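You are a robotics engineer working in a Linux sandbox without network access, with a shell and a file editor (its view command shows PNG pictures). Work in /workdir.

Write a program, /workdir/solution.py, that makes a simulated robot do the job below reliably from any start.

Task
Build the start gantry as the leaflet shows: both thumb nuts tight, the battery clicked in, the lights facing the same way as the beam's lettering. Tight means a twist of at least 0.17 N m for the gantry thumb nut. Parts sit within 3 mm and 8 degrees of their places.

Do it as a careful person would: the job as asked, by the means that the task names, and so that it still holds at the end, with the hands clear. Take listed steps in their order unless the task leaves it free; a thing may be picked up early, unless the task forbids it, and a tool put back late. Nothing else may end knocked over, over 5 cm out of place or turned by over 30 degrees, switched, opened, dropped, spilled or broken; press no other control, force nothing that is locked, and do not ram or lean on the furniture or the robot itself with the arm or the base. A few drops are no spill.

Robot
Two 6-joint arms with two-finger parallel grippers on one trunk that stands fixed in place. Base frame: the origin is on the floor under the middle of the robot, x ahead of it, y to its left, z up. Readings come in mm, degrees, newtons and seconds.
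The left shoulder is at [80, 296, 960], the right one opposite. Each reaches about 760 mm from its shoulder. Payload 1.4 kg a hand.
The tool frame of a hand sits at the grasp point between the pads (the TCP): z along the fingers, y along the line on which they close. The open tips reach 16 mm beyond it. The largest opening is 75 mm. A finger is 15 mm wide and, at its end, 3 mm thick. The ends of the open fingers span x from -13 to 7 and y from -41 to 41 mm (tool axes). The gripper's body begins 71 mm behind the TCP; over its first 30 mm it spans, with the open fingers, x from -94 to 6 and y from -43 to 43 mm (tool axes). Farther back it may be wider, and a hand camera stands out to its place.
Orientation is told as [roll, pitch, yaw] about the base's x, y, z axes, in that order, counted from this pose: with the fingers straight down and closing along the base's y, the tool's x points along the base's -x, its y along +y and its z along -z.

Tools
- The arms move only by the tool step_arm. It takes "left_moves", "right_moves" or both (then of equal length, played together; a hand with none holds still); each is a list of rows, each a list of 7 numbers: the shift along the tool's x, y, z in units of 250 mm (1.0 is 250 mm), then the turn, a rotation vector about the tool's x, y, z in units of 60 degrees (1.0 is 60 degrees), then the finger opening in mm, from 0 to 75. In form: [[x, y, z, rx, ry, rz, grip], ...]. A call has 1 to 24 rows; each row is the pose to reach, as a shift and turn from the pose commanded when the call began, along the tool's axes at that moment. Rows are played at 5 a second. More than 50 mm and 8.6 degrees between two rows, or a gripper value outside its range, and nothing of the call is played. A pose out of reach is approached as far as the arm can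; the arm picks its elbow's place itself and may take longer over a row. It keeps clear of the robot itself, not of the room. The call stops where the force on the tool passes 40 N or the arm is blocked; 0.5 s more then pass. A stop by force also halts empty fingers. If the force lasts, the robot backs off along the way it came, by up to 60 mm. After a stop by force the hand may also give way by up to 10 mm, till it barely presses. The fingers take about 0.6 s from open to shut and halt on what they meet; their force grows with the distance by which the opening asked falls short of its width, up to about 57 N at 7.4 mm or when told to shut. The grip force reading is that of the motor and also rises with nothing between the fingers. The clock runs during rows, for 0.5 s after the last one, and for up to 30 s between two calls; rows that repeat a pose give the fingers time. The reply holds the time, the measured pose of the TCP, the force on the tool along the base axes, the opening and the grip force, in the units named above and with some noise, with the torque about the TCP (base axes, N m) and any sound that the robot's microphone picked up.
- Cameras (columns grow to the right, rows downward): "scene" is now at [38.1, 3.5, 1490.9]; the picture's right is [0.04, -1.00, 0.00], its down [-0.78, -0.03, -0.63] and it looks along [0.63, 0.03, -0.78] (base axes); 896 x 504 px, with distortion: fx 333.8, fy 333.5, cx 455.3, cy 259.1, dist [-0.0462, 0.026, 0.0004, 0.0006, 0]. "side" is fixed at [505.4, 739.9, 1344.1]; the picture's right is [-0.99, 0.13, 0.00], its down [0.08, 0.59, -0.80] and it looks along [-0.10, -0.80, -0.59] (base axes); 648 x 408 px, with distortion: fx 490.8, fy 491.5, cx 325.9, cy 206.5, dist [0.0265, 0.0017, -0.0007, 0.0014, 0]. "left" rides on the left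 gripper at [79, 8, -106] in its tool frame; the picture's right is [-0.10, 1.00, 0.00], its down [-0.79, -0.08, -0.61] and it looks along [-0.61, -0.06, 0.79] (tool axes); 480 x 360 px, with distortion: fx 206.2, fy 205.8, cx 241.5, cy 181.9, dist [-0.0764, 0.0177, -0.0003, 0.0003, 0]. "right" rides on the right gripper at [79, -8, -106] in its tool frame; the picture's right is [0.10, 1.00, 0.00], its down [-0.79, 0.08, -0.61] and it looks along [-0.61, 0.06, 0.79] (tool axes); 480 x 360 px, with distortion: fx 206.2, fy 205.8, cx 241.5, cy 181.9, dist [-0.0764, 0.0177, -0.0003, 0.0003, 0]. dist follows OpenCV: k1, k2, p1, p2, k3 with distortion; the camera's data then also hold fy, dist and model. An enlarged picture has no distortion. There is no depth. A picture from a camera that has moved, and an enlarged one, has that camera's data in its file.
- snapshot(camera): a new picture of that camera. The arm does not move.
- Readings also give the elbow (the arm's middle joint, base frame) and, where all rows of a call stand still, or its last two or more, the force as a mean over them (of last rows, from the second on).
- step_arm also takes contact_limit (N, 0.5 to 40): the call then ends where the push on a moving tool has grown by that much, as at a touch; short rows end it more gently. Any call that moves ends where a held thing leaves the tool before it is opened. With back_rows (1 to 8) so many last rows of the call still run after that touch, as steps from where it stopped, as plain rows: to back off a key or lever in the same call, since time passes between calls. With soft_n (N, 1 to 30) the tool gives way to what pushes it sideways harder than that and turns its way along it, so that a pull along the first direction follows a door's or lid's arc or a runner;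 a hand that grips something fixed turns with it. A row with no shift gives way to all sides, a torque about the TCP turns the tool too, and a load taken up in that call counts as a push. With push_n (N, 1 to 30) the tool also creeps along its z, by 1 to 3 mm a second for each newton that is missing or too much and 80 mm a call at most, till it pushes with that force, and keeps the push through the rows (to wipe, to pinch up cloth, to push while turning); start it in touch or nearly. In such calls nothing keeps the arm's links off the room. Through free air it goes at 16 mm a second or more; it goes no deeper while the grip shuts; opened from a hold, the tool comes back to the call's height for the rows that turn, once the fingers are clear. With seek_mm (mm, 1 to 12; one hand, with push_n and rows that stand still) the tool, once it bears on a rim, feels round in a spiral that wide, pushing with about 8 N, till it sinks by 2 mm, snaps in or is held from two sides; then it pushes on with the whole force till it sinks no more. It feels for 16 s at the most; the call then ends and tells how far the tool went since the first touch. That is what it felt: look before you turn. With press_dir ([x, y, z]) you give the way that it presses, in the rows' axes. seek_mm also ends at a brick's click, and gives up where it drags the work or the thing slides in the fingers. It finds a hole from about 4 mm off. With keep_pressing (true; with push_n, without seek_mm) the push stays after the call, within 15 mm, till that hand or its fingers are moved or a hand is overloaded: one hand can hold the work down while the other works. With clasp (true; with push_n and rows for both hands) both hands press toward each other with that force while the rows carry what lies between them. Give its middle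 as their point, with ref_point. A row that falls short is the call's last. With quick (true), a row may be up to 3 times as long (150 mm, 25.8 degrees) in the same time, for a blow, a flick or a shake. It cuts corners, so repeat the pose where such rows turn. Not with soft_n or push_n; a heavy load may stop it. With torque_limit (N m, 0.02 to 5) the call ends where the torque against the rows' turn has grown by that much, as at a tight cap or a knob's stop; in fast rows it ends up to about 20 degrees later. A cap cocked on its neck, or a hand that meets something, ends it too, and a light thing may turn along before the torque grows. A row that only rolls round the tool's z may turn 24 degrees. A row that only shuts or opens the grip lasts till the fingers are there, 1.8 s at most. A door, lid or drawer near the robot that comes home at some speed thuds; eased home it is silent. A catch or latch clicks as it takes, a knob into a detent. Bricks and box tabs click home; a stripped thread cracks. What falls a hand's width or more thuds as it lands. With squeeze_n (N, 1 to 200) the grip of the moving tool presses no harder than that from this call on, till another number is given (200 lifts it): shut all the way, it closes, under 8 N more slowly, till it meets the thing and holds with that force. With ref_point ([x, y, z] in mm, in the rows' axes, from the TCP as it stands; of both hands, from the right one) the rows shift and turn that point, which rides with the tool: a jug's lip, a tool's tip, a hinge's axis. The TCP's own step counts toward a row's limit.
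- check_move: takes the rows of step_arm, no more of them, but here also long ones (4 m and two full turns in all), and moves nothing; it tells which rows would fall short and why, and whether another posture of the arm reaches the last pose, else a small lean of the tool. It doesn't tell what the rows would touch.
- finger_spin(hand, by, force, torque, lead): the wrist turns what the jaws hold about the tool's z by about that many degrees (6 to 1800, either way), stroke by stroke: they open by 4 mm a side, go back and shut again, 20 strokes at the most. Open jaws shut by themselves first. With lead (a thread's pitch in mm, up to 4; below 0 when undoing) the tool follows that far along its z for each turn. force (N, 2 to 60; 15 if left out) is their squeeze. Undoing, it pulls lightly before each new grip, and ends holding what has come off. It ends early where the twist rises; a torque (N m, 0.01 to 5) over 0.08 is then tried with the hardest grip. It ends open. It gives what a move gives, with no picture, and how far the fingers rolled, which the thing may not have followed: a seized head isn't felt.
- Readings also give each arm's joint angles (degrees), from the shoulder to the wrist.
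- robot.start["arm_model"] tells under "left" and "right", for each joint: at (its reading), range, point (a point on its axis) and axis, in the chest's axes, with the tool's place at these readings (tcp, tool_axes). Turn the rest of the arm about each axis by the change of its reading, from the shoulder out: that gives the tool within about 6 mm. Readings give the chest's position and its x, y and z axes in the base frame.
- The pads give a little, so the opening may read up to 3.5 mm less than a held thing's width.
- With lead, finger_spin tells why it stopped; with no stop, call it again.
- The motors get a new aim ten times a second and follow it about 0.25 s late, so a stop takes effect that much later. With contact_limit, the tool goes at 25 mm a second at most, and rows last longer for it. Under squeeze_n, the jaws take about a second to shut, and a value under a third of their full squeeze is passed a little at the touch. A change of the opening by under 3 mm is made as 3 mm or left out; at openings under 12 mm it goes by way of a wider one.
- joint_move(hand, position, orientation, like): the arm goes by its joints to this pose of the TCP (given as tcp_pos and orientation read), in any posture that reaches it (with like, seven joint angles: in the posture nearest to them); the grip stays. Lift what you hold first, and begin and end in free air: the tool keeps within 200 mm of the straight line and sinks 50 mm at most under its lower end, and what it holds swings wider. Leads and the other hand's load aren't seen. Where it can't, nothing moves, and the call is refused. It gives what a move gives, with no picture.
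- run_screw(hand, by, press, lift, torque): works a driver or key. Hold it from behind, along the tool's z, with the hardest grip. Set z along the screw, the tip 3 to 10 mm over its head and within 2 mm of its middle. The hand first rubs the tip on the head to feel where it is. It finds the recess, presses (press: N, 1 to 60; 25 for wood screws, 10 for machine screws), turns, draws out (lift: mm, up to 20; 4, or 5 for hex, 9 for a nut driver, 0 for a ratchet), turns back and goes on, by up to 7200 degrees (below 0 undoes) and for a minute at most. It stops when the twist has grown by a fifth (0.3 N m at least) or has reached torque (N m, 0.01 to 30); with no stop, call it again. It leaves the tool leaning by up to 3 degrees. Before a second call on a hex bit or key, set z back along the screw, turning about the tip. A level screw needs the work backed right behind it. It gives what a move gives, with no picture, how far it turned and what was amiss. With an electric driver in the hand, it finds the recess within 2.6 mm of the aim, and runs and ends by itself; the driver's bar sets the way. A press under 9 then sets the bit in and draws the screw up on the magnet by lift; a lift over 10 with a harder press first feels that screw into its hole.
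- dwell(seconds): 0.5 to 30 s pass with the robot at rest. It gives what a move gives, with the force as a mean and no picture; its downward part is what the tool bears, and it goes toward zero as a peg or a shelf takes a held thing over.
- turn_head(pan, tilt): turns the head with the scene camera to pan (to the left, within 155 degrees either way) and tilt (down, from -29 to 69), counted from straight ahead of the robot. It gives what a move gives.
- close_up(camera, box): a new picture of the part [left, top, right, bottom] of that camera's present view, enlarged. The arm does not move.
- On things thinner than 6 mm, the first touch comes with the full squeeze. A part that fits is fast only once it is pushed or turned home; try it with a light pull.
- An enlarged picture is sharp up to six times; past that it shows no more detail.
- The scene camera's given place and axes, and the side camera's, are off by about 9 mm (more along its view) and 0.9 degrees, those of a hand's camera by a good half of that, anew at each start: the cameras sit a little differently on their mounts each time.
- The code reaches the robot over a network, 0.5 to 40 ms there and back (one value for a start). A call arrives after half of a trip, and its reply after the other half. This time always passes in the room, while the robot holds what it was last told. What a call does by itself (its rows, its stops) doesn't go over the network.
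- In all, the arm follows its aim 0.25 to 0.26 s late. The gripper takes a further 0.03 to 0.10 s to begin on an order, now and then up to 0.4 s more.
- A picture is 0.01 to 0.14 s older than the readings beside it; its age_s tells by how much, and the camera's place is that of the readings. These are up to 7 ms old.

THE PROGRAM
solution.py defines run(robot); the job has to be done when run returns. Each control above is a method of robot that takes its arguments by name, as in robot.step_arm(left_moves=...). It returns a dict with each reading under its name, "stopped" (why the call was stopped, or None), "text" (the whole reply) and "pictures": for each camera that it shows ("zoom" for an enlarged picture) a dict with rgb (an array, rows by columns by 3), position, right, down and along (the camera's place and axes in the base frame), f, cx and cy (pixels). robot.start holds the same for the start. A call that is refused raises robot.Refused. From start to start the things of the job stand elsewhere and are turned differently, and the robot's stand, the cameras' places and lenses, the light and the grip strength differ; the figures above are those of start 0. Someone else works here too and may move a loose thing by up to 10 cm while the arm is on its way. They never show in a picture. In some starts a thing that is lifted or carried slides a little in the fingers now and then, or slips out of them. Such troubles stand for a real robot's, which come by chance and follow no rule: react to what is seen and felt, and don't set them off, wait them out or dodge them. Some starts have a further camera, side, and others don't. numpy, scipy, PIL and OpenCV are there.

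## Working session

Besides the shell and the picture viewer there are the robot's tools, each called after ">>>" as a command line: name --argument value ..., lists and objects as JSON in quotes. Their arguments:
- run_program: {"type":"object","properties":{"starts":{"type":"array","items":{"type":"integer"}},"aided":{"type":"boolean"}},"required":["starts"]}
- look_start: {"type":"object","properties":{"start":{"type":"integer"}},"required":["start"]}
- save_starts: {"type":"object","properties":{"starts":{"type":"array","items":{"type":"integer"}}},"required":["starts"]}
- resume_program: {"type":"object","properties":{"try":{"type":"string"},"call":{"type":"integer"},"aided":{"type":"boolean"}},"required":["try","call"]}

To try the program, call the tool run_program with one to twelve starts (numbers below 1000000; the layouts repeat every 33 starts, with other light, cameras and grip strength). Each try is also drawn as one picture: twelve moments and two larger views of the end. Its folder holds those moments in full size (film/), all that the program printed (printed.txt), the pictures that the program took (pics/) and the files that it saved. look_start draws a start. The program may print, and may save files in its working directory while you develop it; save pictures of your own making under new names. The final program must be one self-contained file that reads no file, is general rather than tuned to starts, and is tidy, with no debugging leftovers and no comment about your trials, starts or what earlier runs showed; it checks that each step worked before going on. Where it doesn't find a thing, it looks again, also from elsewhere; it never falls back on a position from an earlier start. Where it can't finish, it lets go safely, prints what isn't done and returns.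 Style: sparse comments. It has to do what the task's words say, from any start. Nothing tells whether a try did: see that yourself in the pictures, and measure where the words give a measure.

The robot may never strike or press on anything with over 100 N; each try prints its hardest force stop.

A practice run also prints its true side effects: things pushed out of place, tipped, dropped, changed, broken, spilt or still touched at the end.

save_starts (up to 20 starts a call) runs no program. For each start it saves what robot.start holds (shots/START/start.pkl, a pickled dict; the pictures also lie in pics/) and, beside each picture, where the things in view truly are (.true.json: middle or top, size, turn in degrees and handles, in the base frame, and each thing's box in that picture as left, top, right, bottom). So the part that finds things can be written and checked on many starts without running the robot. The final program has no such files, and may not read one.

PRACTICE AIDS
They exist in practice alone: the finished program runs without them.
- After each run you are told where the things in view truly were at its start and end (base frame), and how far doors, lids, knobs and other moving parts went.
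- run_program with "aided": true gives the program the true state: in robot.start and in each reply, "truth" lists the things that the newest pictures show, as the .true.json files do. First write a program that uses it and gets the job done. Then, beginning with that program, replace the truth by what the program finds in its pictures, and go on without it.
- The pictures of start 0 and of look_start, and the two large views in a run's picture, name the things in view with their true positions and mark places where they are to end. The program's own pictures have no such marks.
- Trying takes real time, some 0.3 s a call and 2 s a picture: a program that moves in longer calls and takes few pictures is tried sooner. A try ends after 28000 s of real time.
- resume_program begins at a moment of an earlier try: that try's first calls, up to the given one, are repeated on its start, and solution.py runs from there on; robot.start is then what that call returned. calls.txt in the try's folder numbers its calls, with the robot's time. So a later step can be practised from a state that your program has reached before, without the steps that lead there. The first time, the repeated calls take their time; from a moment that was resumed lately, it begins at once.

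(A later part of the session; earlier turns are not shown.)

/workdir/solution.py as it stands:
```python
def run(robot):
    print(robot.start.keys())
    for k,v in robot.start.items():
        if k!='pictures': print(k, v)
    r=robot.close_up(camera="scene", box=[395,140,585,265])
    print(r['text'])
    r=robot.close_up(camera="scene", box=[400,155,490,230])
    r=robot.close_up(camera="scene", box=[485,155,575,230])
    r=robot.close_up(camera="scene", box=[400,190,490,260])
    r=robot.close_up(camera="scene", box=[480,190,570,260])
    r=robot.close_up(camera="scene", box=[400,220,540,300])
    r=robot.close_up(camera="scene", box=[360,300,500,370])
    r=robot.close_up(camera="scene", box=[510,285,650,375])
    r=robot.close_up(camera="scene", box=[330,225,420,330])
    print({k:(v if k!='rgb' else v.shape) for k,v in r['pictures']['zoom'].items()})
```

```bash
cd /workdir; cat > dump.py <<'EOF'
import json,glob,pickle,sys
import numpy as np
for s in list(range(36))+[66,67]:
    try: st=pickle.load(open(f'shots/{s}/start.pkl','rb'))
    except Exception as e: print(s,e); continue
    th={}
    for f in glob.glob(f'shots/{s}/pics/*.true.json'):
        for t in json.load(open(f))['things']:
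            th[(t['name'],tuple(t['centre']))]=t
    print('==',s,list(st['pictures']),st['head pan, tilt'],st['left_tcp_pos'],st['right_tcp_pos'], st['chest position'])
    print('   ','; '.join(f"{t['name'].replace('gantry ','').replace(' start light','').replace('truss ','').replace('chequered ','').replace('block ','').replace('thumb ','')} {[int(v) for v in t['centre']]} y{t['yaw']:.0f}"+(f" t{t['tilt']}" if t['tilt'] else '') for k,t in sorted(th.items())))
EOF
python3 dump.py
```

```text
== 0 ['scene', 'right', 'left', 'side'] [2.4, 51.0] [310.7, 245.1, 958.5] [285.1, -422.7, 994.8] [-0.1, -0.1, 959.9]
    battery [730, 232, 749] y-46 t90; flag [367, -207, 784] y73; base [612, 8, 820] y85; beam [378, 90, 751] y92; nut [450, 309, 746] y-62; nut [458, 193, 746] y-8; green [507, -154, 760] y-112; red [457, 49, 760] y-46; tower [511, 310, 800] y-111; tower [563, 257, 800] y-83; yellow [451, -163, 760] y-83
== 1 ['scene', 'right', 'left', 'side'] [9.8, 56.8] [221.0, 507.0, 1002.9] [291.8, -409.7, 955.2] [0.0, 0.1, 960.1]
    battery [403, 392, 749] y84 t90; flag [528, -158, 784] y-116; base [579, 66, 820] y80; beam [400, 202, 751] y91; nut [460, 112, 746] y41; nut [532, 319, 746] y-136; green [464, 30, 760] y17; red [464, -63, 760] y-78; tower [580, 254, 800] y-93; tower [632, 346, 800] y-93; yellow [472, -272, 760] y-106
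== 2 ['scene', 'right', 'left', 'side'] [-8.0, 61.2] [310.1, 130.6, 961.4] [306.7, -124.5, 958.2] [-0.2, -0.1, 960.0]
    battery [424, 368, 749] y25 t90; flag [471, -222, 784] y-114; base [486, 32, 820] y-88; beam [321, 0, 751] y-95; nut [259, 84, 746] y-178; nut [406, 68, 746] y154; green [270, -388, 760] y-34; red [382, -63, 760] y74; start leaflet [634, -43, 883] y-87; tower [401, 181, 800] y-127; tower [642, 275, 800] y-87; yellow [335, -201, 760] y123
== 3 ['scene', 'right', 'left', 'side'] [4.7, 65.2] [293.7, 557.6, 961.4] [266.8, -51.5, 959.1] [-0.0, 0.1, 960.0]
    battery [437, 222, 749] y104 t90; flag [580, -165, 784] y86; base [616, 41, 820] y87; beam [493, 15, 751] y81; nut [375, 138, 746] y-32; nut [737, 370, 746] y-128; green [348, -50, 760] y-151; red [357, -188, 760] y9; tower [504, 228, 800] y-63; tower [636, 341, 800] y-119; yellow [409, 73, 760] y163
== 4 ['scene', 'right', 'left', 'side'] [-2.5, 59.0] [355.5, 264.1, 957.6] [284.3, -428.6, 1004.3] [0.1, 0.1, 960.0]
    battery [576, 80, 749] y-160 t90; flag [384, -204, 784] y-141; base [499, 63, 820] y-88; beam [415, 154, 751] y91; nut [310, -38, 746] y-4; nut [625, 266, 746] y103; green [406, -31, 760] y114; red [504, -175, 760] y-84; start leaflet [701, 8, 883] y-91; tower [507, 299, 800] y-106; tower [683, 275, 800] y-89; yellow [552, -215, 760] y-5
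== 5 ['scene', 'right', 'left', 'side'] [-4.6, 47.6] [318.1, 234.6, 958.7] [317.9, -101.0, 959.2] [0.1, -0.2, 960.0]
    battery [338, 451, 749] y-99 t90; flag [481, -356, 784] y38; base [537, 24, 820] y-78; beam [392, 213, 751] y-94; nut [449, 463, 746] y-157; nut [475, 221, 746] y61; green [507, -284, 760] y12; red [337, -215, 760] y-58; start leaflet [707, 100, 883] y-92; tower [456, 373, 800] y-105; tower [507, 268, 800] y-77; yellow [424, -48, 760] y86
== 6 ['scene', 'right', 'left', 'side'] [-2.0, 60.7] [253.6, 476.3, 956.8] [309.8, -118.8, 959.2] [-0.1, 0.1, 960.1]
    battery [504, 140, 749] y103 t90; flag [324, -220, 749] y118 t90; base [518, -63, 820] y-96; beam [289, 94, 751] y-82; nut [283, 334, 746] y-65; nut [471, 345, 746] y171; green [499, -303, 760] y137; red [431, -72, 760] y27; start leaflet [665, 78, 883] y-90; tower [419, 193, 800] y-61; tower [591, 362, 800] y-74; yellow [295, -133, 760] y60
== 7 ['scene', 'right', 'left', 'side'] [5.4, 59.2] [336.9, 203.5, 957.7] [288.1, -418.1, 955.2] [0.0, 0.1, 960.0]
    battery [407, 378, 749] y36 t90; flag [352, -37, 784] y175; base [452, 15, 820] y-88; beam [268, 172, 751] y-90; nut [368, 163, 746] y-70; nut [530, 136, 746] y-145; green [344, 2, 760] y6; red [475, -262, 760] y160; start leaflet [653, -31, 883] y-91; tower [418, 280, 800] y-79; tower [656, 235, 800] y-91; yellow [536, -51, 760] y79
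== 8 ['scene', 'right', 'left', 'side'] [-6.0, 61.0] [263.3, 461.0, 957.1] [259.9, -462.4, 1009.9] [-0.1, -0.0, 959.9]
    battery [537, -126, 749] y99 t90; flag [502, -404, 784] y-116; base [460, -30, 820] y-90; beam [309, -153, 751] y-99; nut [329, 43, 746] y65; nut [485, 209, 746] y-150; green [559, 30, 760] y-1; red [375, -246, 760] y102; tower [398, 169, 800] y-82; tower [537, 208, 800] y-99; yellow [453, -230, 760] y101
== 9 ['scene', 'right', 'left', 'side'] [-2.0, 58.7] [247.1, 483.0, 998.2] [310.2, -116.5, 958.7] [0.2, -0.0, 960.1]
    battery [433, 326, 749] y-2 t90; flag [391, -260, 784] y-20; base [462, 33, 820] y-86; beam [313, 112, 751] y-63; nut [350, 380, 746] y-108; nut [529, 233, 746] y24; green [364, -183, 760] y69; red [379, -398, 760] y105; start leaflet [663, -50, 883] y-91; tower [420, 273, 800] y-91; tower [624, 329, 800] y-119; yellow [332, -242, 760] y2
== 10 ['scene', 'right', 'left', 'side'] [5.5, 58.4] [309.0, 121.0, 957.9] [302.5, -137.0, 988.5] [-0.1, 0.1, 960.2]
    battery [358, 31, 749] y124 t90; flag [447, -192, 784] y-6; base [463, 5, 820] y-90; beam [545, -112, 751] y94; nut [464, 365, 746] y-139; nut [593, 111, 746] y-173; green [345, -51, 760] y-148; red [578, -353, 760] y67; start leaflet [704, 57, 883] y-92; tower [444, 283, 800] y-122; tower [582, 373, 800] y-93; yellow [361, -164, 760] y43
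== 11 ['scene', 'right', 'left', 'side'] [1.0, 60.0] [281.4, 568.8, 958.7] [286.0, -422.0, 954.9] [0.1, -0.1, 959.9]
    battery [421, 332, 749] y76 t90; flag [441, -321, 784] y-50; base [549, 85, 820] y-93; beam [423, 82, 751] y-83; nut [324, 174, 746] y-165; nut [352, 260, 746] y151; green [518, -146, 760] y-112; red [537, -212, 752] y154 t90; tower [509, 298, 800] y-50; tower [564, 325, 800] y-66; yellow [351, -154, 760] y118
== 12 ['scene', 'right', 'left', 'side'] [-7.3, 60.6] [328.4, 212.1, 960.2] [275.2, -447.9, 955.8] [0.1, -0.1, 959.9]
    battery [586, 113, 749] y-141 t90; flag [349, -281, 784] y163; base [492, 30, 820] y-85; beam [377, -29, 751] y90; nut [306, 163, 746] y65; nut [310, 351, 746] y122; green [512, -233, 760] y-93; red [433, -275, 760] y6; start leaflet [701, -8, 883] y-90; tower [442, 217, 800] y-64; tower [490, 246, 800] y-105; yellow [452, -451, 760] y2 t180
== 13 ['scene', 'right', 'left', 'side'] [13.9, 51.4] [248.5, 591.7, 958.0] [298.2, -396.9, 955.0] [-0.0, 0.1, 960.1]
    battery [376, 430, 749] y-169 t90; flag [380, -153, 784] y-103; base [480, 41, 820] y-91; beam [359, 151, 751] y-110; nut [460, 360, 746] y-146; nut [607, 432, 746] y69; green [538, -245, 752] y100 t90; red [569, 46, 760] y42; tower [528, 344, 800] y-114; tower [593, 333, 800] y-67; yellow [374, -62, 760] y-72
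== 14 ['scene', 'right', 'left', 'side'] [-6.6, 56.9] [335.8, 208.5, 984.1] [311.0, -115.9, 979.6] [0.0, -0.1, 959.8]
    battery [493, 307, 749] y12 t90; flag [448, -226, 784] y-50; base [561, 17, 820] y76; beam [426, 42, 751] y-99; nut [344, 129, 746] y-20; nut [391, 251, 746] y14; green [576, -313, 752] y81 t90; red [457, -287, 752] y-138 t90; tower [527, 245, 800] y-48; tower [589, 280, 800] y-64; yellow [411, -146, 760] y-86
== 15 ['scene', 'right', 'left', 'side'] [2.9, 61.0] [321.1, 96.2, 959.6] [344.4, -191.7, 959.3] [0.2, -0.1, 959.9]
    battery [326, 293, 749] y-69 t90; flag [596, -342, 784] y-103; base [503, -50, 820] y83; beam [381, -189, 751] y-102; nut [376, 96, 746] y156; nut [403, 17, 746] y-30; green [328, -396, 760] y-14; red [595, -146, 760] y161; start leaflet [712, -80, 883] y-90; tower [525, 207, 800] y-128; tower [650, 198, 800] y-111; yellow [413, -518, 752] y-30 t90
== 16 ['scene', 'right', 'left', 'side'] [-5.0, 58.9] [307.0, 128.5, 958.1] [262.3, -464.8, 955.7] [0.1, -0.1, 960.0]
    battery [366, 163, 749] y-131 t90; flag [332, -237, 784] y25; base [494, 16, 820] y-87; beam [418, -110, 751] y-91; nut [510, 302, 746] y-85; nut [583, 79, 746] y-119; green [486, -187, 760] y134; red [555, -320, 760] y-115; start leaflet [700, -8, 883] y-89; tower [568, 214, 800] y-104; tower [580, 152, 800] y-83; yellow [333, -123, 760] y-105
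== 17 ['scene', 'right', 'left', 'side'] [3.8, 59.4] [301.4, 147.2, 999.3] [351.5, -177.7, 957.8] [0.1, 0.0, 960.0]
    battery [357, 169, 749] y66 t90; flag [465, -187, 784] y1; base [460, 7, 820] y-93; beam [298, -136, 751] y91; nut [245, 194, 746] y104; nut [546, 43, 746] y115; green [470, -264, 760] y85; red [546, -274, 760] y125; start leaflet [665, 59, 883] y-90; tower [436, 299, 800] y-64; tower [596, 328, 800] y-89; yellow [361, -64, 760] y-35
== 18 ['scene', 'right', 'left', 'side'] [13.4, 64.1] [315.5, 115.7, 959.1] [263.6, -466.2, 1000.1] [-0.1, 0.2, 959.9]
    battery [296, 77, 749] y120 t90; flag [408, -248, 784] y171; base [422, -16, 820] y-86; beam [240, -172, 751] y-76; nut [238, 179, 746] y126; nut [644, 283, 746] y-52; green [431, -327, 751] y-111 t90; red [518, -222, 760] y74; start leaflet [614, 23, 883] y-89; tower [350, 251, 800] y-86; tower [434, 278, 800] y-82; yellow [502, -104, 760] y-16
== 19 ['scene', 'right', 'left', 'side'] [7.0, 59.0] [308.3, 251.0, 997.0] [269.7, -13.2, 960.4] [0.0, 0.1, 959.9]
    battery [379, 375, 749] y-25 t90; flag [527, -127, 784] y0; base [482, 141, 820] y-107; beam [366, 124, 751] y87; nut [275, 438, 746] y-129; nut [300, 74, 746] y63; green [298, 18, 760] y-76; red [376, -71, 760] y-120; start leaflet [651, 112, 883] y-91; tower [468, 332, 800] y-88; tower [557, 374, 800] y-57; yellow [359, -202, 760] y-48
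== 20 ['scene', 'right', 'left', 'side'] [-10.5, 64.0] [305.3, 134.6, 958.2] [307.4, -129.2, 958.2] [0.0, 0.2, 959.9]
    battery [320, 301, 749] y128 t90; flag [448, -323, 784] y73; base [386, -65, 820] y-88; beam [298, 25, 751] y-94; nut [215, -92, 746] y36; nut [261, 211, 746] y-8; green [227, -317, 760] y-167; red [497, -72, 760] y112; start leaflet [618, -27, 883] y-90; tower [374, 192, 800] y-110; tower [506, 194, 800] y-79; yellow [252, -368, 760] y-47
== 21 ['scene', 'right', 'left', 'side'] [-19.1, 54.2] [299.9, 552.0, 959.6] [279.8, -439.9, 1003.7] [0.0, 0.1, 959.9]
    battery [470, 298, 749] y-127 t90; flag [416, -240, 784] y-179; base [612, -7, 820] y-81; beam [417, 63, 751] y-96; nut [389, 245, 746] y142; nut [506, 98, 746] y103; green [491, -46, 760] y45; red [465, -176, 760] y156; tower [543, 310, 800] y-78; tower [669, 260, 800] y-79; yellow [584, -327, 752] y104 t90
== 22 ['scene', 'right', 'left', 'side'] [10.7, 65.7] [353.3, 176.2, 958.3] [276.8, -442.0, 994.4] [0.1, -0.0, 960.0]
    battery [309, 446, 749] y91 t90; flag [478, -109, 784] y-77; base [495, 96, 820] y-105; beam [378, 86, 751] y-94; nut [297, -84, 746] y-30; nut [513, 419, 746] y-118; green [297, -393, 760] y-115; red [544, -185, 760] y31; start leaflet [662, 70, 883] y-90; tower [432, 355, 800] y-116; tower [587, 318, 800] y-114; yellow [575, -290, 760] y133
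== 23 ['scene', 'right', 'left', 'side'] [-2.0, 46.1] [254.3, 477.9, 956.4] [321.4, -86.1, 959.9] [-0.1, 0.0, 959.9]
    battery [568, 226, 749] y-73 t90; flag [563, -332, 784] y-105; base [557, 39, 820] y-82; beam [399, 80, 751] y-94; nut [463, -16, 746] y-142; nut [603, 403, 746] y149; green [554, -152, 760] y33; red [433, -280, 760] y-164; tower [517, 356, 800] y-106; tower [628, 263, 800] y-91; yellow [386, -97, 760] y117
== 24 ['scene', 'right', 'left', 'side'] [-9.9, 64.0] [262.5, 460.5, 956.3] [308.3, -124.5, 1006.1] [0.0, -0.0, 960.0]
    battery [433, 175, 749] y-11 t90; flag [423, -11, 784] y-110; base [546, -39, 820] y-89; beam [617, 29, 751] y-91; nut [447, 110, 746] y-84; nut [761, 182, 746] y-146; green [382, -241, 760] y61; red [433, -206, 760] y-110; tower [525, 300, 800] y-80; tower [657, 205, 800] y-117; yellow [481, -476, 752] y-9 t90
== 25 ['scene', 'right', 'left', 'side'] [-0.1, 61.9] [312.6, 242.9, 958.6] [293.8, -408.8, 953.3] [-0.0, -0.1, 960.0]
    battery [262, 258, 749] y107 t90; flag [470, -294, 784] y-123; base [432, 70, 820] y-110; beam [265, -61, 751] y-84; nut [319, 346, 746] y-82; nut [634, 316, 746] y147; green [331, -138, 760] y141; red [422, -187, 760] y-118; start leaflet [612, 1, 883] y-89; tower [415, 268, 800] y-78; tower [504, 265, 800] y-66; yellow [282, -348, 760] y-77
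== 26 ['scene', 'right', 'left', 'side'] [10.3, 56.2] [342.4, 196.3, 958.2] [287.0, -425.0, 987.5] [0.0, -0.1, 960.1]
    battery [270, 34, 749] y167 t90; flag [590, -229, 784] y-42; base [480, 80, 820] y-89; beam [344, 132, 751] y94; nut [366, 412, 746] y83; nut [559, 350, 746] y155; green [509, -117, 760] y60; red [452, -213, 760] y59; start leaflet [667, 52, 883] y-90; tower [394, 340, 800] y-75; tower [557, 405, 800] y-67; yellow [548, 26, 760] y179
== 27 ['scene', 'right', 'left', 'side'] [-11.3, 52.0] [249.2, 479.8, 955.9] [308.2, -121.1, 1000.1] [0.2, -0.1, 959.9]
    battery [577, 158, 749] y-79 t90; flag [434, -449, 784] y156; base [484, 37, 820] y-80; beam [359, 91, 751] y82; nut [345, 407, 746] y-126; nut [444, 305, 746] y-2; green [406, -377, 752] y-83 t90; red [523, -259, 760] y-62; start leaflet [692, 24, 883] y-91; tower [511, 310, 800] y-52; tower [573, 259, 800] y-98; yellow [379, -286, 760] y-80
== 28 ['scene', 'right', 'left', 'side'] [2.0, 52.4] [262.2, 464.2, 955.5] [354.7, -173.8, 957.9] [-0.0, 0.1, 960.1]
    battery [427, 261, 749] y26 t90; flag [347, -397, 784] y-97; base [435, 18, 820] y-92; beam [315, 211, 751] y88; nut [365, 110, 746] y-174; nut [557, 343, 746] y27; green [479, -301, 752] y39 t90; red [428, -432, 752] y-82 t90; start leaflet [581, -69, 883] y-91; tower [503, 273, 800] y-63; tower [584, 237, 800] y-95; yellow [452, -194, 760] y-23
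== 29 ['scene', 'right', 'left', 'side'] [5.2, 62.1] [342.5, 195.6, 959.2] [297.7, -148.1, 995.5] [-0.0, -0.0, 960.1]
    battery [282, 238, 749] y-86 t90; flag [519, -291, 784] y105; base [428, -52, 820] y-80; beam [297, -6, 751] y-97; nut [394, 235, 746] y-98; nut [485, 142, 746] y143; green [262, -188, 760] y63; red [372, -243, 760] y-110; start leaflet [658, -13, 883] y-89; tower [476, 211, 800] y-69; tower [548, 235, 800] y-89; yellow [571, -399, 760] y45
== 30 ['scene', 'right', 'left', 'side'] [-10.9, 57.1] [284.5, 426.6, 957.0] [233.9, -494.3, 956.8] [0.0, 0.0, 959.9]
    battery [403, 95, 749] y-93 t90; flag [515, -315, 784] y28; base [528, -74, 820] y-74; beam [403, -164, 751] y95; nut [330, 119, 746] y-18; nut [420, 217, 746] y121; green [569, -524, 760] y18; red [429, -345, 760] y-123; tower [501, 212, 800] y-65; tower [560, 136, 800] y-58; yellow [504, -447, 760] y-45
== 31 ['scene', 'right', 'left', 'side'] [-4.9, 62.3] [329.7, 220.0, 958.2] [316.1, -107.1, 959.0] [-0.1, 0.0, 959.9]
    battery [586, 363, 749] y139 t90; flag [314, -259, 749] y-141 t90; base [461, 50, 820] y-76; beam [266, 170, 751] y-99; nut [354, 183, 746] y93; nut [432, 319, 746] y-43; green [417, -382, 751] y155 t90; red [463, -259, 760] y-52; start leaflet [628, 37, 883] y-88; tower [543, 421, 800] y-49; tower [596, 299, 800] y-107; yellow [311, -99, 760] y-14
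== 32 ['scene', 'right', 'left', 'side'] [14.9, 49.8] [343.1, 271.9, 959.0] [303.0, -388.3, 956.2] [0.1, -0.2, 959.9]
    battery [493, 340, 749] y-77 t90; flag [356, -90, 784] y92; base [524, 148, 820] y73; beam [399, 204, 751] y-95; nut [338, 233, 746] y-27; nut [359, 504, 746] y123; green [364, -10, 760] y-154; red [606, -265, 760] y143; start leaflet [701, 79, 883] y-92; tower [505, 410, 800] y-97; tower [656, 353, 800] y-62; yellow [539, -112, 760] y106
== 33 ['scene', 'right', 'left', 'side'] [11.6, 57.3] [231.1, 496.4, 1001.2] [258.1, -86.4, 992.1] [0.1, 0.0, 959.9]
    battery [730, 232, 749] y-46 t90; flag [367, -207, 784] y73; base [612, 8, 820] y85; beam [378, 90, 751] y92; nut [450, 309, 746] y-62; nut [458, 193, 746] y-8; green [507, -154, 760] y-112; red [457, 49, 760] y-46; tower [511, 310, 800] y-111; tower [563, 257, 800] y-83; yellow [451, -163, 760] y-83
== 34 ['scene', 'right', 'left', 'side'] [16.6, 48.8] [346.4, 246.1, 959.6] [292.2, -410.3, 955.0] [-0.0, -0.0, 959.9]
    battery [403, 392, 749] y84 t90; flag [528, -158, 784] y-116; base [579, 66, 820] y80; beam [400, 202, 751] y91; nut [460, 112, 746] y41; nut [532, 319, 746] y-136; green [464, 31, 760] y17; red [464, -63, 760] y-78; start leaflet [752, 83, 883] y-89; tower [580, 254, 800] y-93; tower [632, 346, 800] y-93; yellow [472, -271, 760] y-106
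== 35 ['scene', 'right', 'left', 'side'] [-7.1, 61.5] [296.0, 160.2, 1003.1] [305.2, -128.2, 958.1] [-0.3, -0.1, 959.9]
    battery [424, 368, 749] y25 t90; flag [471, -222, 784] y-114; base [486, 32, 820] y-88; beam [321, 0, 751] y-95; nut [259, 84, 746] y-178; nut [406, 68, 746] y154; green [270, -388, 760] y-34; red [382, -63, 760] y74; start leaflet [634, -43, 883] y-87; tower [401, 181, 800] y-127; tower [642, 275, 800] y-87; yellow [335, -201, 760] y123
== 66 ['scene', 'right', 'left', 'side'] [2.6, 54.9] [359.1, 252.3, 958.6] [266.4, -54.7, 958.8] [-0.0, -0.1, 959.8]
    battery [730, 233, 749] y-46 t90; flag [367, -207, 784] y73; base [612, 8, 820] y85; beam [378, 90, 751] y92; nut [450, 309, 746] y-62; nut [458, 193, 746] y-8; green [507, -154, 760] y-112; red [457, 49, 760] y-46; tower [511, 310, 800] y-111; tower [563, 258, 800] y-83; yellow [451, -163, 760] y-83
== 67 ['scene', 'right', 'left', 'side'] [1.9, 54.8] [325.3, 222.9, 992.3] [292.1, -410.1, 954.7] [0.0, -0.0, 959.9]
    battery [403, 392, 749] y84 t90; flag [528, -158, 784] y-116; base [579, 66, 820] y80; beam [400, 202, 751] y91; nut [460, 112, 746] y41; nut [532, 319, 746] y-136; green [464, 31, 760] y17; red [464, -63, 760] y-78; tower [580, 254, 800] y-93; tower [632, 346, 800] y-93; yellow [472, -271, 760] y-106
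```

```bash
cd /workdir; mkdir -p v; cat > mont.py <<'EOF'
import cv2,sys,numpy as np
def mont(files,out,cols=3,crop=None,scale=1):
    ims=[]
    for f in files:
        im=cv2.imread(f) if isinstance(f,str) else f
        if crop: im=im[crop[1]:crop[3],crop[0]:crop[2]]
        if scale!=1: im=cv2.resize(im,None,fx=scale,fy=scale,interpolation=cv2.INTER_AREA if scale<1 else cv2.INTER_CUBIC)
        im=im.copy()
        if isinstance(f,str): cv2.putText(im,f[-40:],(2,12),0,0.4,(0,0,255),1)
        ims.append(im)
    h=max(i.shape[0] for i in ims);w=max(i.shape[1] for i in ims)
    rows=(len(ims)+cols-1)//cols
    M=np.zeros((rows*h,cols*w,3),np.uint8)
    for k,i in enumerate(ims): M[k//cols*h:k//cols*h+i.shape[0],k%cols*w:k%cols*w+i.shape[1]]=i
    cv2.imwrite(out,M)
if __name__=='__main__':
    cols=int(sys.argv[1]); scale=float(sys.argv[2])
    mont(sys.argv[3:],'v/m.png',cols,None,scale)
EOF
python3 -c "
from mont import *
mont([f'shots/{s}/pics/000_scene.png' for s in [1,2,3,6,10,12,14,15,20,24,28,31]],'v/m.png',3,(200,70,750,400))"
```

```text
(no output)
```

View /workdir/v/m.png

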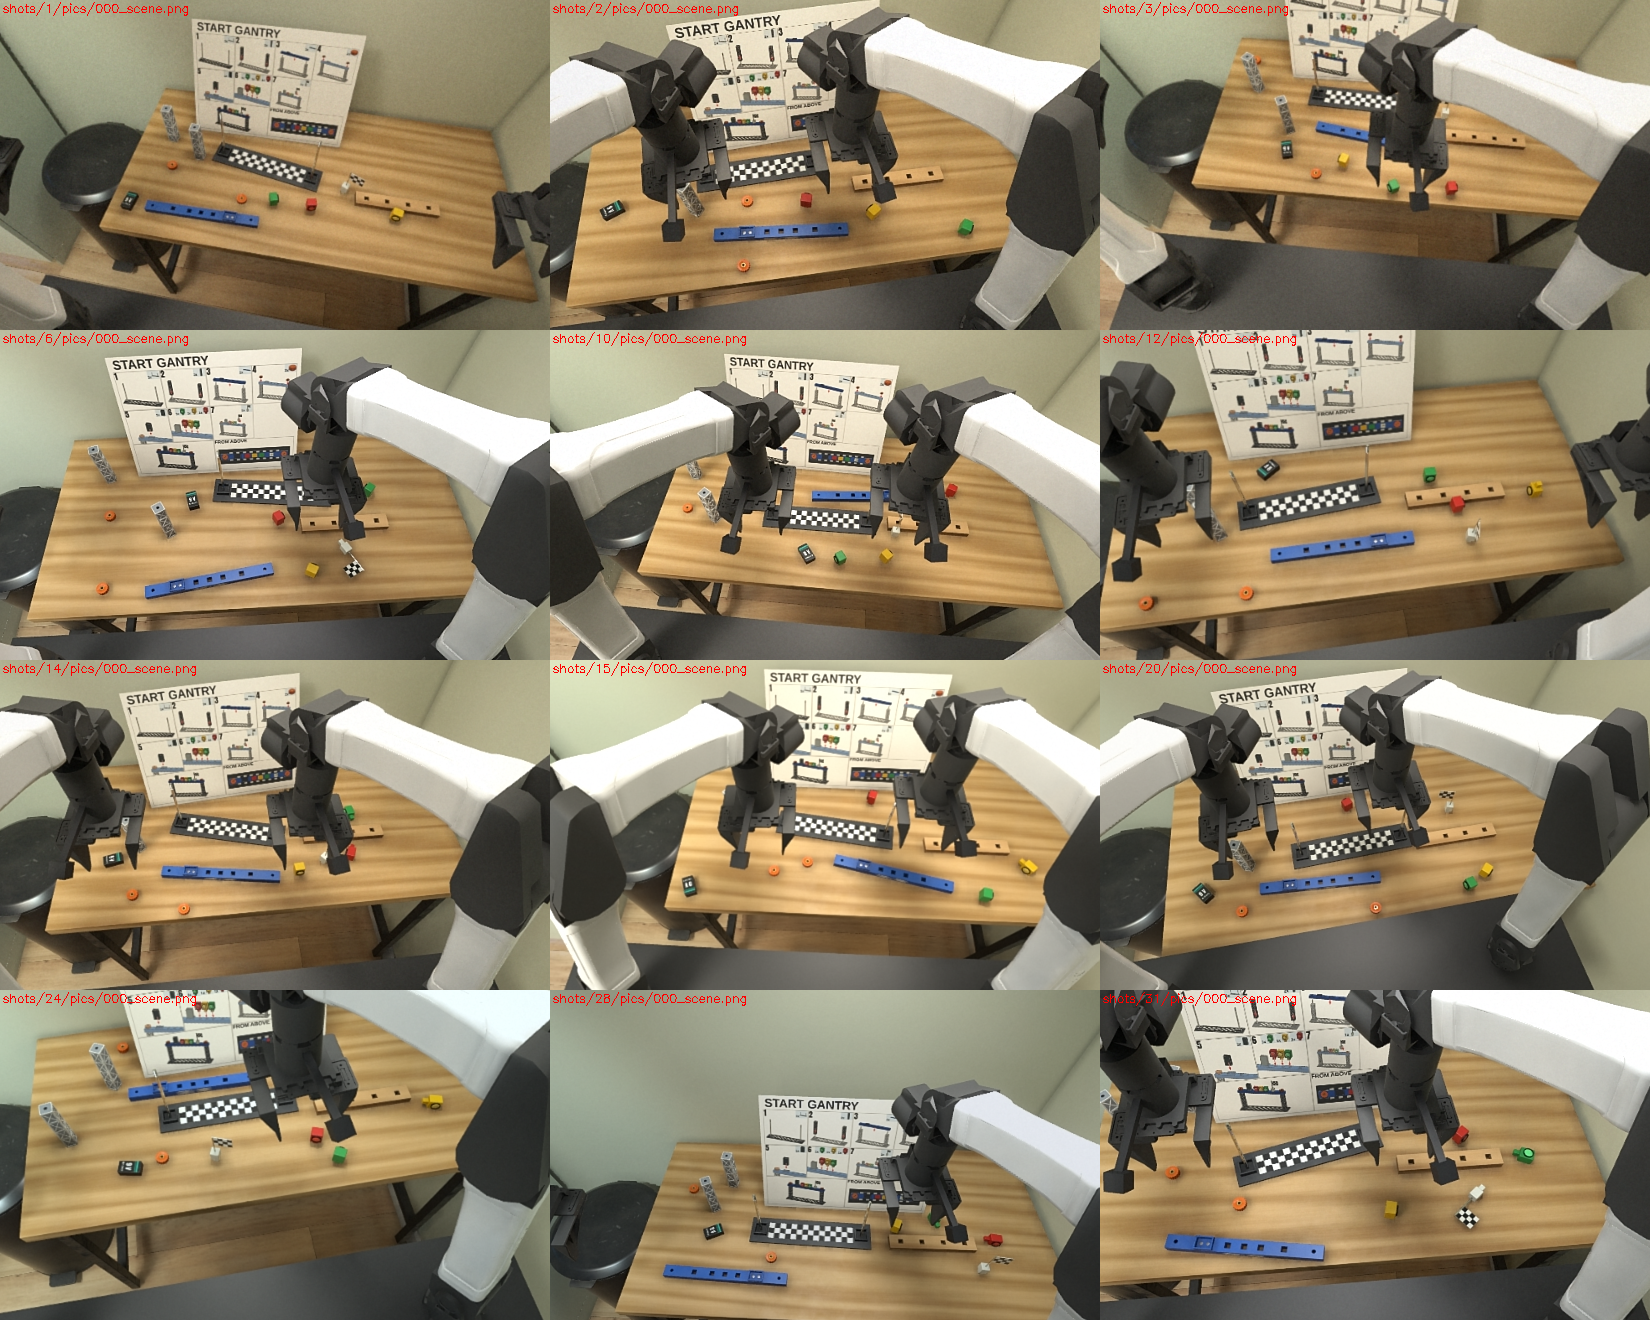

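```bash
cd /workdir
mkdir -p exp; cat > exp/base.py <<'EOF'
import numpy as np, pickle, time, math
from scipy.spatial.transform import Rotation as Rot
R0=np.diag([-1.,1,-1])
def pose(p,rpy):
    T=np.eye(4);T[:3,:3]=Rot.from_euler('xyz',rpy,degrees=True).as_matrix()@R0;T[:3,3]=p;return T
def unpose(T):
    return T[:3,3].tolist(),Rot.from_matrix(T[:3,:3]@R0).as_euler('xyz',degrees=True).tolist()
class Log:
    def __init__(s,robot):
        s.r=robot;s.log=[];s.last=robot.start;s.add('start',{},robot.start)
    def add(s,n,k,r):
        d={a:b for a,b in r.items() if a!='pictures'}
        d['pics']={c:{a:b for a,b in p.items() if a!='rgb'} for c,p in r.get('pictures',{}).items()}
        s.log.append((n,k,d))
        if 'left_tcp_pos' in r: s.last=r
    def save(s): pickle.dump(s.log,open('log.pkl','wb'))
    def __getattr__(s,n):
        def f(**k):
            t=time.time()
            r=getattr(s.r,n)(**k); r['wall']=time.time()-t; s.add(n,k,r); return r
        return f
    def T(s,h): return pose(s.last[h+'_tcp_pos'],s.last[h+'_orientation'])
def rows(A,B,g,step=40,ang=7):
    D=np.linalg.inv(A)@B;rv=Rot.from_matrix(D[:3,:3]).as_rotvec(degrees=True)
    n=max(1,math.ceil(max(np.linalg.norm(D[:3,3])/step,np.linalg.norm(rv)/ang)))
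    return [[*(D[:3,3]*k/n/250),*(rv*k/n/60),g] for k in range(1,n+1)]
EOF
cat > exp/e1.py <<'EOF'
def run(robot):
    r=Log(robot)
    def show(x,h):
        print(x['t'],x[h+'_tcp_pos'],x[h+'_orientation'],x[h+'_joint angles'],x[h+'_contact_force'],x[h+'_width'],x['stopped'],list(x['pictures']),round(x['wall'],2))
    x=r.step_arm(left_moves=[[0,0,0,0,0,0,75]]); print(x['text']); print(x.keys(), x['wall'])
    x=r.check_move(left_moves=[[-2,0,0,0,0,0,75]]); print(x['text']); print(x)
    x=r.check_move(left_moves=[[0,0,0,0,0,0,75]]); print(x['text'])
    x=r.dwell(seconds=1); print(x['text'],x['wall'])
    x=r.joint_move(hand='left',position=[400,200,950],orientation=[0,-20,0]); print(x['text'],x['wall'])
    for ax in range(3):
        for d in [1]*5+[-1]*8+[1]*3:
            row=[0]*6+[75];row[ax]=d/250
            x=r.step_arm(left_moves=[row]); print(ax,d,end=' '); show(x,'left')
    x=r.dwell(seconds=3); show(x,'left')
    x=r.snapshot(camera='left');print(x['text'],x.keys(),x['wall'])
    x=r.close_up(camera='left',box=[120,100,360,280]);print(x['text'],x['wall'])
    x=r.close_up(camera='side',box=[250,0,500,250]);print(x['text'],x['wall'])
    x=r.step_arm(left_moves=[[0,0,0,0,0,0,0]]);show(x,'left')
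    x=r.close_up(camera='left',box=[160,100,320,280]);print(x['text'],x['wall'])
    r.save()
EOF
cat exp/base.py exp/e1.py > solution.py
```

```text
(no output)
```

>>> run_program --starts '[0]'

```text
start 0: the program ran to its end; ended at 42 s after 59 calls; force stops 0; side effects: none; picture: runs/004_start0/film.png
truly, at the start (base frame, mm): gantry base middle [612.0, 8.0, 820.0], turned 85.0 degrees; gantry beam middle [378.0, 90.0, 751.0], turned 92.0 degrees; truss tower middle [563.0, 257.0, 800.0], turned -83.0 degrees; truss tower middle [511.0, 310.0, 800.0], turned -111.0 degrees; red start light middle [457.0, 49.0, 760.0], turned -46.0 degrees; yellow start light middle [451.0, -163.0, 760.0], turned -83.0 degrees; green start light middle [507.0, -154.0, 760.0], turned -112.0 degrees; chequered flag middle [367.0, -207.0, 784.0], turned 73.0 degrees; gantry thumb nut middle [450.0, 309.0, 746.0], turned -62.0 degrees; gantry thumb nut middle [458.0, 193.0, 746.0], turned -8.0 degrees; block battery middle [730.0, 232.0, 749.0], turned -46.0 degrees
truly, at the end (base frame, mm): gantry base middle [612.0, 8.0, 820.0], turned 85.0 degrees; gantry beam middle [378.0, 90.0, 751.0], turned 92.0 degrees; truss tower middle [563.0, 257.0, 800.0], turned -83.0 degrees; truss tower middle [511.0, 310.0, 800.0], turned -111.0 degrees; red start light middle [457.0, 49.0, 760.0], turned -46.0 degrees; yellow start light middle [451.0, -163.0, 760.0], turned -83.0 degrees; green start light middle [507.0, -154.0, 760.0], turned -112.0 degrees; chequered flag middle [367.0, -207.0, 784.0], turned 73.0 degrees; gantry thumb nut middle [450.0, 309.0, 746.0], turned -62.0 degrees; gantry thumb nut middle [458.0, 193.0, 746.0], turned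 -8.0 degrees; block battery middle [730.0, 232.0, 749.0], turned -46.0 degrees; start gantry leaflet middle [755.0, -37.0, 883.0], turned -89.0 degrees
 95.2, 16.0] [0.2, 0.6, -0.3] 75.0 None [] 0.41
2 1 27.1 [398.0, 199.2, 951.1] [-0.4, -19.6, -0.1] [17.1, 9.6, 0.0, 100.4, 51.0, 95.2, 16.0] [0.3, 0.6, 0.4] 75.0 None [] 0.43
2 1 27.8 [398.4, 199.4, 951.1] [-0.4, -19.7, -0.1] [17.0, 9.6, 0.0, 100.5, 50.9, 95.2, 16.0] [0.8, 0.2, 1.1] 75.0 None [] 0.79
2 1 28.5 [399.5, 199.4, 951.3] [-0.5, -19.8, 0.0] [17.0, 9.6, 0.0, 100.5, 50.7, 95.2, 16.0] [-0.6, 0.2, 0.7] 75.0 None [] 0.46
2 1 29.2 [399.7, 199.3, 951.3] [-0.5, -19.9, 0.0] [17.0, 9.6, 0.0, 100.5, 50.7, 95.2, 16.0] [-0.8, 0.5, 1.2] 75.0 None [] 0.45
2 -1 29.9 [399.7, 199.3, 951.2] [-0.5, -19.9, 0.0] [17.0, 9.6, 0.0, 100.5, 50.7, 95.2, 16.0] [-0.8, 0.1, 0.5] 75.0 None [] 0.43
2 -1 30.6 [399.7, 199.2, 951.2] [-0.5, -19.9, 0.0] [17.0, 9.6, 0.0, 100.5, 50.7, 95.2, 16.0] [0.2, -0.5, 0.9] 75.0 None [] 0.43
2 -1 31.4 [399.5, 199.0, 951.3] [-0.5, -19.9, -0.1] [17.1, 9.6, 0.0, 100.5, 50.7, 95.2, 16.0] [0.4, -0.3, 1.2] 75.0 None [] 0.43
2 -1 32.0 [399.5, 198.9, 951.3] [-0.5, -19.9, -0.1] [17.1, 9.6, 0.0, 100.5, 50.7, 95.2, 16.1] [-1.0, -0.2, 0.3] 75.0 None [] 0.43
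2 -1 32.8 [399.4, 198.7, 951.2] [-0.5, -19.9, -0.1] [17.1, 9.6, 0.0, 100.5, 50.7, 95.2, 16.1] [-0.9, 0.6, 0.2] 75.0 None [] 0.41
2 -1 33.5 [399.3, 198.5, 951.3] [-0.5, -19.9, -0.1] [17.1, 9.6, 0.0, 100.5, 50.7, 95.3, 16.1] [0.0, 0.6, 0.0] 75.0 None [] 0.69
2 -1 34.2 [399.4, 198.9, 951.3] [-0.5, -19.9, -0.1] [17.1, 9.6, 0.0, 100.5, 50.7, 95.2, 16.0] [-0.3, -0.5, 0.1] 75.0 None [] 0.37
2 -1 34.9 [399.4, 198.9, 951.4] [-0.5, -19.9, -0.1] [17.1, 9.6, 0.0, 100.5, 50.7, 95.3, 16.0] [-0.3, 0.3, -0.8] 75.0 None [] 0.53
2 1 35.6 [399.4, 198.9, 951.4] [-0.5, -19.9, -0.1] [17.1, 9.6, 0.0, 100.5, 50.7, 95.3, 16.0] [-0.2, 0.4, -0.3] 75.0 None [] 0.35
2 1 36.3 [399.4, 198.7, 951.3] [-0.5, -19.9, -0.1] [17.1, 9.6, 0.0, 100.4, 50.7, 95.3, 16.1] [-2.0, 0.9, -0.3] 75.0 None [] 0.36
2 1 37.0 [399.6, 199.2, 951.3] [-0.5, -19.9, 0.0] [17.0, 9.6, 0.0, 100.5, 50.7, 95.3, 16.0] [-0.5, 0.2, 0.4] 75.0 None [] 0.34
40.5 [399.6, 199.2, 951.3] [-0.5, -19.9, 0.0] [17.0, 9.6, 0.0, 100.4, 50.7, 95.3, 16.0] [-0.4, 0.1, 0.4] 75.0 None [] 1.46
taken dict_keys(['stopped', 'text', 'taken', 'pictures', 'wall']) 0.7161335945129395
1.91 times; it has an f, cx and cy of its own 0.38616204261779785
1.65 times; it has an f, cx and cy of its own 0.4714996814727783
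41.8 [399.5, 198.9, 951.3] [-0.5, -19.9, -0.1] [17.1, 9.6, 0.0, 100.4, 50.7, 95.3, 16.0] [-0.8, 0.3, 0.7] 0.0 None [] 0.73
1.94 times; it has an f, cx and cy of its own 0.3285338878631592
```

```bash
cd /workdir; cat runs/002_start0/printed.txt | cut -c1-600; ls runs/002_start0 runs/002_start0/pics | head -40
```

```text
cat: runs/002_start0/printed.txt: No such file or directory
ls: cannot access 'runs/002_start0': No such file or directory
ls: cannot access 'runs/002_start0/pics': No such file or directory
```

```bash
cd /workdir; cat runs/004_start0/printed.txt | cut -c1-420 | head -100; ls runs/004_start0 runs/004_start0/pics | head -40
```

```text
t: 0.8
left_tcp_pos: [310.8, 245.4, 958.5]
left_orientation: [0.1, -0.1, -0.2]
left_contact_force: [0.1, -0.7, 0.7]
left_mean force: [0.12, 0.28, 0.13]
left_moment: [0.03, 0.02, -0.03]
left_width: 75.0
left_finger_force: 0.1
left_joint angles: [10.6, 6.1, 0.0, 103.0, 70.8, 90.1, 10.4]
left_elbow: [107.0, 291.0, 1221.9]
right_tcp_pos: [285.2, -422.6, 994.8]
right_orientation: [-0.2, 1.3, -0.7]
right_contact_force: [0.7, 0.6, -0.4]
right_mean force: [0.26, 0.06, 0.27]
right_moment: [0.04, 0.01, 0.02]
right_width: 75.0
right_finger_force: 0.1
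right_joint angles: [-24.2, 6.3, 0.0, 94.9, 80.0, 90.7, -23.5]
right_elbow: [105.0, -320.1, 1222.1]
left joints allow a turn about the tool's z of: [130.0, -110.0]
chest position: [-0.1, -0.1, 959.9]
chest axes: [[1.0, 0.0, 0.0], [0.0, 1.0, 0.0], [0.0, 0.0, 1.0]]
head pan, tilt: [2.4, 51.0]
dict_keys(['stopped', 'text', 't', 'left_tcp_pos', 'left_orientation', 'left_contact_force', 'left_mean force', 'left_moment', 'left_width', 'left_finger_force', 'left_joint angles', 'left_elbow', 'right_tcp_pos', 'right_orientation', 'right_contact_force', 'right_mean force', 'right_moment', 'right_width', 'right_finger_force', 'right_joint angles', 'right_elbow', "left joints allow a turn about the tool's z of", 'c
left hand would fall short: row 1 (row 1: joint 4 at its end (1 is at the shoulder); short by 341.0 mm and 0.0 degrees; no clear posture reaches the last pose from here)
{'stopped': None, 'text': 'left hand would fall short: row 1 (row 1: joint 4 at its end (1 is at the shoulder); short by 341.0 mm and 0.0 degrees; no clear posture reaches the last pose from here)', 'left hand would fall short': 'row 1 (row 1: joint 4 at its end (1 is at the shoulder); short by 341.0 mm and 0.0 degrees; no clear posture reaches the last pose from here)', 'pictures': {}, 'wall': 0.0858919620513916}
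every row is in reach
t: 2.3
left_tcp_pos: [310.8, 245.3, 958.5]
left_orientation: [0.1, -0.1, -0.2]
left_contact_force: [0.0, -0.4, 0.3]
left_mean force: [0.16, -0.14, 0.17]
left_moment: [-0.02, -0.01, -0.02]
left_width: 75.0
left_finger_force: 0.1
left_joint angles: [10.6, 6.1, 0.0, 103.0, 70.8, 90.1, 10.4]
left_elbow: [107.0, 291.0, 1221.9]
right_tcp_pos: [285.2, -422.6, 994.8]
right_orientation: [-0.2, 1.3, -0.7]
right_contact_force: [-0.7, 0.5, -0.6]
right_mean force: [0.19, 0.0, -0.12]
right_moment: [0.01, 0.02, 0.0]
right_width: 75.0
right_finger_force: 0.1
right_joint angles: [-24.2, 6.3, 0.0, 94.9, 80.0, 90.7, -23.5]
right_elbow: [105.0, -320.1, 1222.1]
chest position: [-0.1, -0.1, 959.9]
chest axes: [[1.0, 0.0, 0.0], [0.0, 1.0, 0.0], [0.0, 0.0, 1.0]]
head pan, tilt: [2.4, 51.0] 0.7769119739532471
t: 3.1
left_tcp_pos: [381.2, 202.8, 946.9]
left_orientation: [-0.1, -16.2, -1.5]
left_contact_force: [-4.7, 1.5, -2.1]
left_moment: [0.04, 0.08, -0.09]
left_width: 75.0
left_finger_force: 0.1
left_joint angles: [16.9, 9.0, 0.0, 101.8, 53.6, 94.2, 14.9]
left_elbow: [119.0, 282.0, 1221.1]
right_tcp_pos: [285.1, -422.7, 994.8]
right_orientation: [-0.2, 1.3, -0.8]
right_contact_force: [-0.3, 0.6, 0.0]
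right_moment: [0.01, 0.0, -0.03]
right_width: 75.0
right_finger_force: 0.1
right_joint angles: [-24.2, 6.3, 0.0, 94.9, 80.0, 90.7, -23.5]
right_elbow: [105.0, -320.1, 1222.1]
chest position: [-0.1, -0.1, 959.9]
chest axes: [[1.0, 0.0, 0.0], [0.0, 1.0, 0.0], [0.0, 0.0, 1.0]]
head pan, tilt: [2.4, 51.0] 0.48305702209472656
0 1 3.8 [392.4, 201.0, 949.9] [-0.3, -18.8, -0.5] [17.0, 9.0, 0.0, 101.3, 51.5, 94.9, 15.6] [-3.8, 0.8, -0.9] 75.0 None [] 0.4
0 1 4.5 [392.5, 200.8, 950.0] [-0.3, -18.8, -0.5] [17.0, 9.0, 0.0, 101.3, 51.4, 95.0, 15.7] [-2.8, 1.3, 0.0] 75.0 None [] 0.39
0 1 5.2 [393.1, 200.6, 950.0] [-0.4, -19.0, -0.4] [17.0, 9.0, 0.0, 101.3, 51.3, 95.0, 15.7] [-1.3, 0.8, -0.6] 75.0 None [] 0.4
0 1 5.9 [393.2, 200.5, 950.1] [-0.4, -19.1, -0.4] [17.0, 9.0, 0.0, 101.3, 51.2, 95.0, 15.8] [-0.9, -0.3, 1.3] 75.0 None [] 0.75
0 1 6.6 [393.9, 200.4, 950.2] [-0.4, -19.2, -0.4] [17.1, 9.0, 0.0, 101.4, 51.1, 95.0, 15.8] [2.0, 0.7, 1.5] 75.0 None [] 0.41
0 -1 7.3 [393.9, 200.4, 950.1] [-0.4, -19.2, -0.4] [17.1, 9.0, 0.0, 101.4, 51.0, 95.0, 15.8] [0.8, 0.8, 2.2] 75.0 None [] 0.39
0 -1 8.0 [393.9, 200.4, 950.1] [-0.4, -19.2, -0.4] [17.1, 9.0, 0.0, 101.4, 51.0, 95.0, 15.8] [-1.2, 0.6, 0.0] 75.0 None [] 0.37
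0 -1 8.7 [394.0, 200.5, 950.1] [-0.4, -19.2, -0.3] [17.0, 9.0, 0.0, 101.3, 51.0, 95.0, 15.8] [-1.3, 0.9, -0.1] 75.0 None [] 0.38
0 -1 9.4 [394.1, 200.7, 950.1] [-0.4, -19.2, -0.3] [17.0, 9.0, 0.0, 101.3, 51.0, 95.0, 15.8] [-3.2, 1.6, -1.7] 75.0 None [] 0.38
0 -1 10.1 [394.2, 200.5, 950.0] [-0.4, -19.2, -0.3] [17.0, 9.1, 0.0, 101.3, 51.0, 95.0, 15.8] [-4.5, 1.3, -1.4] 75.0 None [] 0.35
0 -1 10.8 [394.4, 201.0, 949.8] [-0.4, -19.2, -0.3] [16.9, 9.1, 0.0, 101.3, 51.0, 95.0, 15.8] [-5.7, 2.5, -3.0] 75.0 None [] 0.36
0 -1 11.5 [395.3, 200.3, 950.6] [-0.5, -19.3, -0.3] [17.0, 9.2, 0.0, 101.1, 51.0, 95.0, 15.8] [-5.3, 1.0, -2.5] 75.0 None [] 0.65
0 -1 12.3 [398.3, 199.5, 951.2] [-0.5, -19.5, -0.2] [16.9, 9.6, 0.0, 100.4, 51.0, 95.0, 15.8] [-4.3, 1.2, -2.4] 75.0 None [] 0.39
0 1 13.0 [398.3, 199.2, 951.3] [-0.5, -19.6, -0.3] [17.0, 9.6, 0.0, 100.4, 51.0, 95.1, 15.8] [-2.8, 1.4, -1.9] 75.0 None [] 0.39
0 1 13.7 [398.2, 199.1, 951.3] [-0.5, -19.6, -0.3] [17.1, 9.6, 0.0, 100.4, 51.0, 95.1, 15.8] [-2.0, 1.3, -0.6] 75.0 None [] 0.38
0 1 14.4 [398.3, 199.3, 951.3] [-0.4, -19.6, -0.3] [17.0, 9.6, 0.0, 100.4, 51.0, 95.1, 15.8] [0.4, 0.5, 0.8] 75.0 None [] 0.39
1 1 15.2 [398.3, 199.4, 951.4] [-0.4, -19.6, -0.3] [17.0, 9.6, 0.0, 100.4, 51.0, 95.1, 15.8] [-1.2, 0.9, -1.0] 75.0 None [] 0.38
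1 1 15.9 [398.5, 199.9, 951.4] [-0.4, -19.6, -0.2] [16.9, 9.6, 0.0, 100.4, 51.0, 95.1, 15.8] [-0.9, 0.4, 1.0] 75.0 None [] 0.41
1 1 16.6 [398.6, 200.8, 951.6] [-0.4, -19.6, -0.1] [16.8, 9.6, 0.0, 100.4, 51.0, 95.1, 15.8] [0.1, 0.9, 0.9] 75.0 None [] 0.76
1 1 17.3 [398.6, 200.9, 951.5] [-0.4, -19.6, -0.1] [16.8, 9.6, 0.0, 100.4, 51.0, 95.1, 15.8] [-0.6, -1.1, 0.5] 75.0 None [] 0.39
1 1 18.0 [398.6, 201.2, 951.6] [-0.4, -19.6, -0.1] [16.7, 9.6, 0.0, 100.4, 51.0, 95.1, 15.7] [0.8, -2.0, 1.5] 75.0 None [] 0.38
1 -1 18.7 [398.6, 201.1, 951.5] [-0.4, -19.6, -0.1] [16.7, 9.6, 0.0, 100.4, 51.0, 95.1, 15.7] [1.1, -1.6, 0.6] 75.0 None [] 0.38
1 -1 19.4 [398.5, 200.9, 951.5] [-0.4, -19.6, -0.1] [16.8, 9.6, 0.0, 100.5, 51.0, 95.1, 15.8] [0.3, -1.1, 0.1] 75.0 None [] 0.43
1 -1 20.1 [398.4, 200.4, 951.4] [-0.4, -19.6, -0.2] [16.9, 9.6, 0.0, 100.4, 51.0, 95.1, 15.8] [-0.9, 0.2, -0.4] 75.0 None [] 0.43
1 -1 20.8 [398.5, 200.0, 951.3] [-0.4, -19.6, -0.2] [17.0, 9.6, 0.0, 100.4, 51.0, 95.1, 15.8] [0.6, -0.2, 0.2] 75.0 None [] 0.46
1 -1 21.5 [398.3, 199.5, 951.2] [-0.4, -19.6, -0.3] [17.0, 9.6, 0.0, 100.4, 51.0, 95.1, 15.8] [-0.7, 0.7, 0.3] 75.0 None [] 0.43
1 -1 22.2 [398.3, 199.2, 951.4] [-0.4, -19.6, -0.3] [17.1, 9.6, 0.0, 100.4, 51.0, 95.1, 15.8] [0.1, 1.2, -2.0] 75.0 None [] 0.75
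1 -1 22.9 [398.3, 199.1, 951.4] [-0.4, -19.6, -0.2] [17.1, 9.6, 0.0, 100.4, 51.0, 95.2, 15.9] [-1.0, 1.0, 0.7] 75.0 None [] 0.4
1 -1 23.6 [397.9, 198.6, 951.3] [-0.4, -19.6, -0.2] [17.2, 9.6, 0.0, 100.4, 51.0, 95.2, 16.1] [-1.0, 1.8, -1.8] 75.0 None [] 0.39
1 1 24.3 [397.9, 198.6, 951.3] [-0.4, -19.6, -0.2] [17.2, 9.6, 0.0, 100.4, 51.0, 95.2, 16.1] [-1.6, 1.6, -0.1] 75.0 None [] 0.42
1 1 25.0 [398.0, 198.7, 951.3] [-0.4, -19.6, -0.2] [17.2, 9.6, 0.0, 100.4, 51.0, 95.2, 16.1] [-1.2, 1.3, -0.1] 75.0 None [] 0.42
runs/004_start0:
calls.txt
film
film.png
log.pkl
pics
printed.txt
solution.py

runs/004_start0/pics:
000_left.json
000_left.png
000_right.json
000_right.png
000_scene.json
000_scene.png
000_side.json
000_side.png
062_left.json
062_left.png
063_zoom.json
063_zoom.png
064_zoom.json
064_zoom.png
066_zoom.json
066_zoom.png
```

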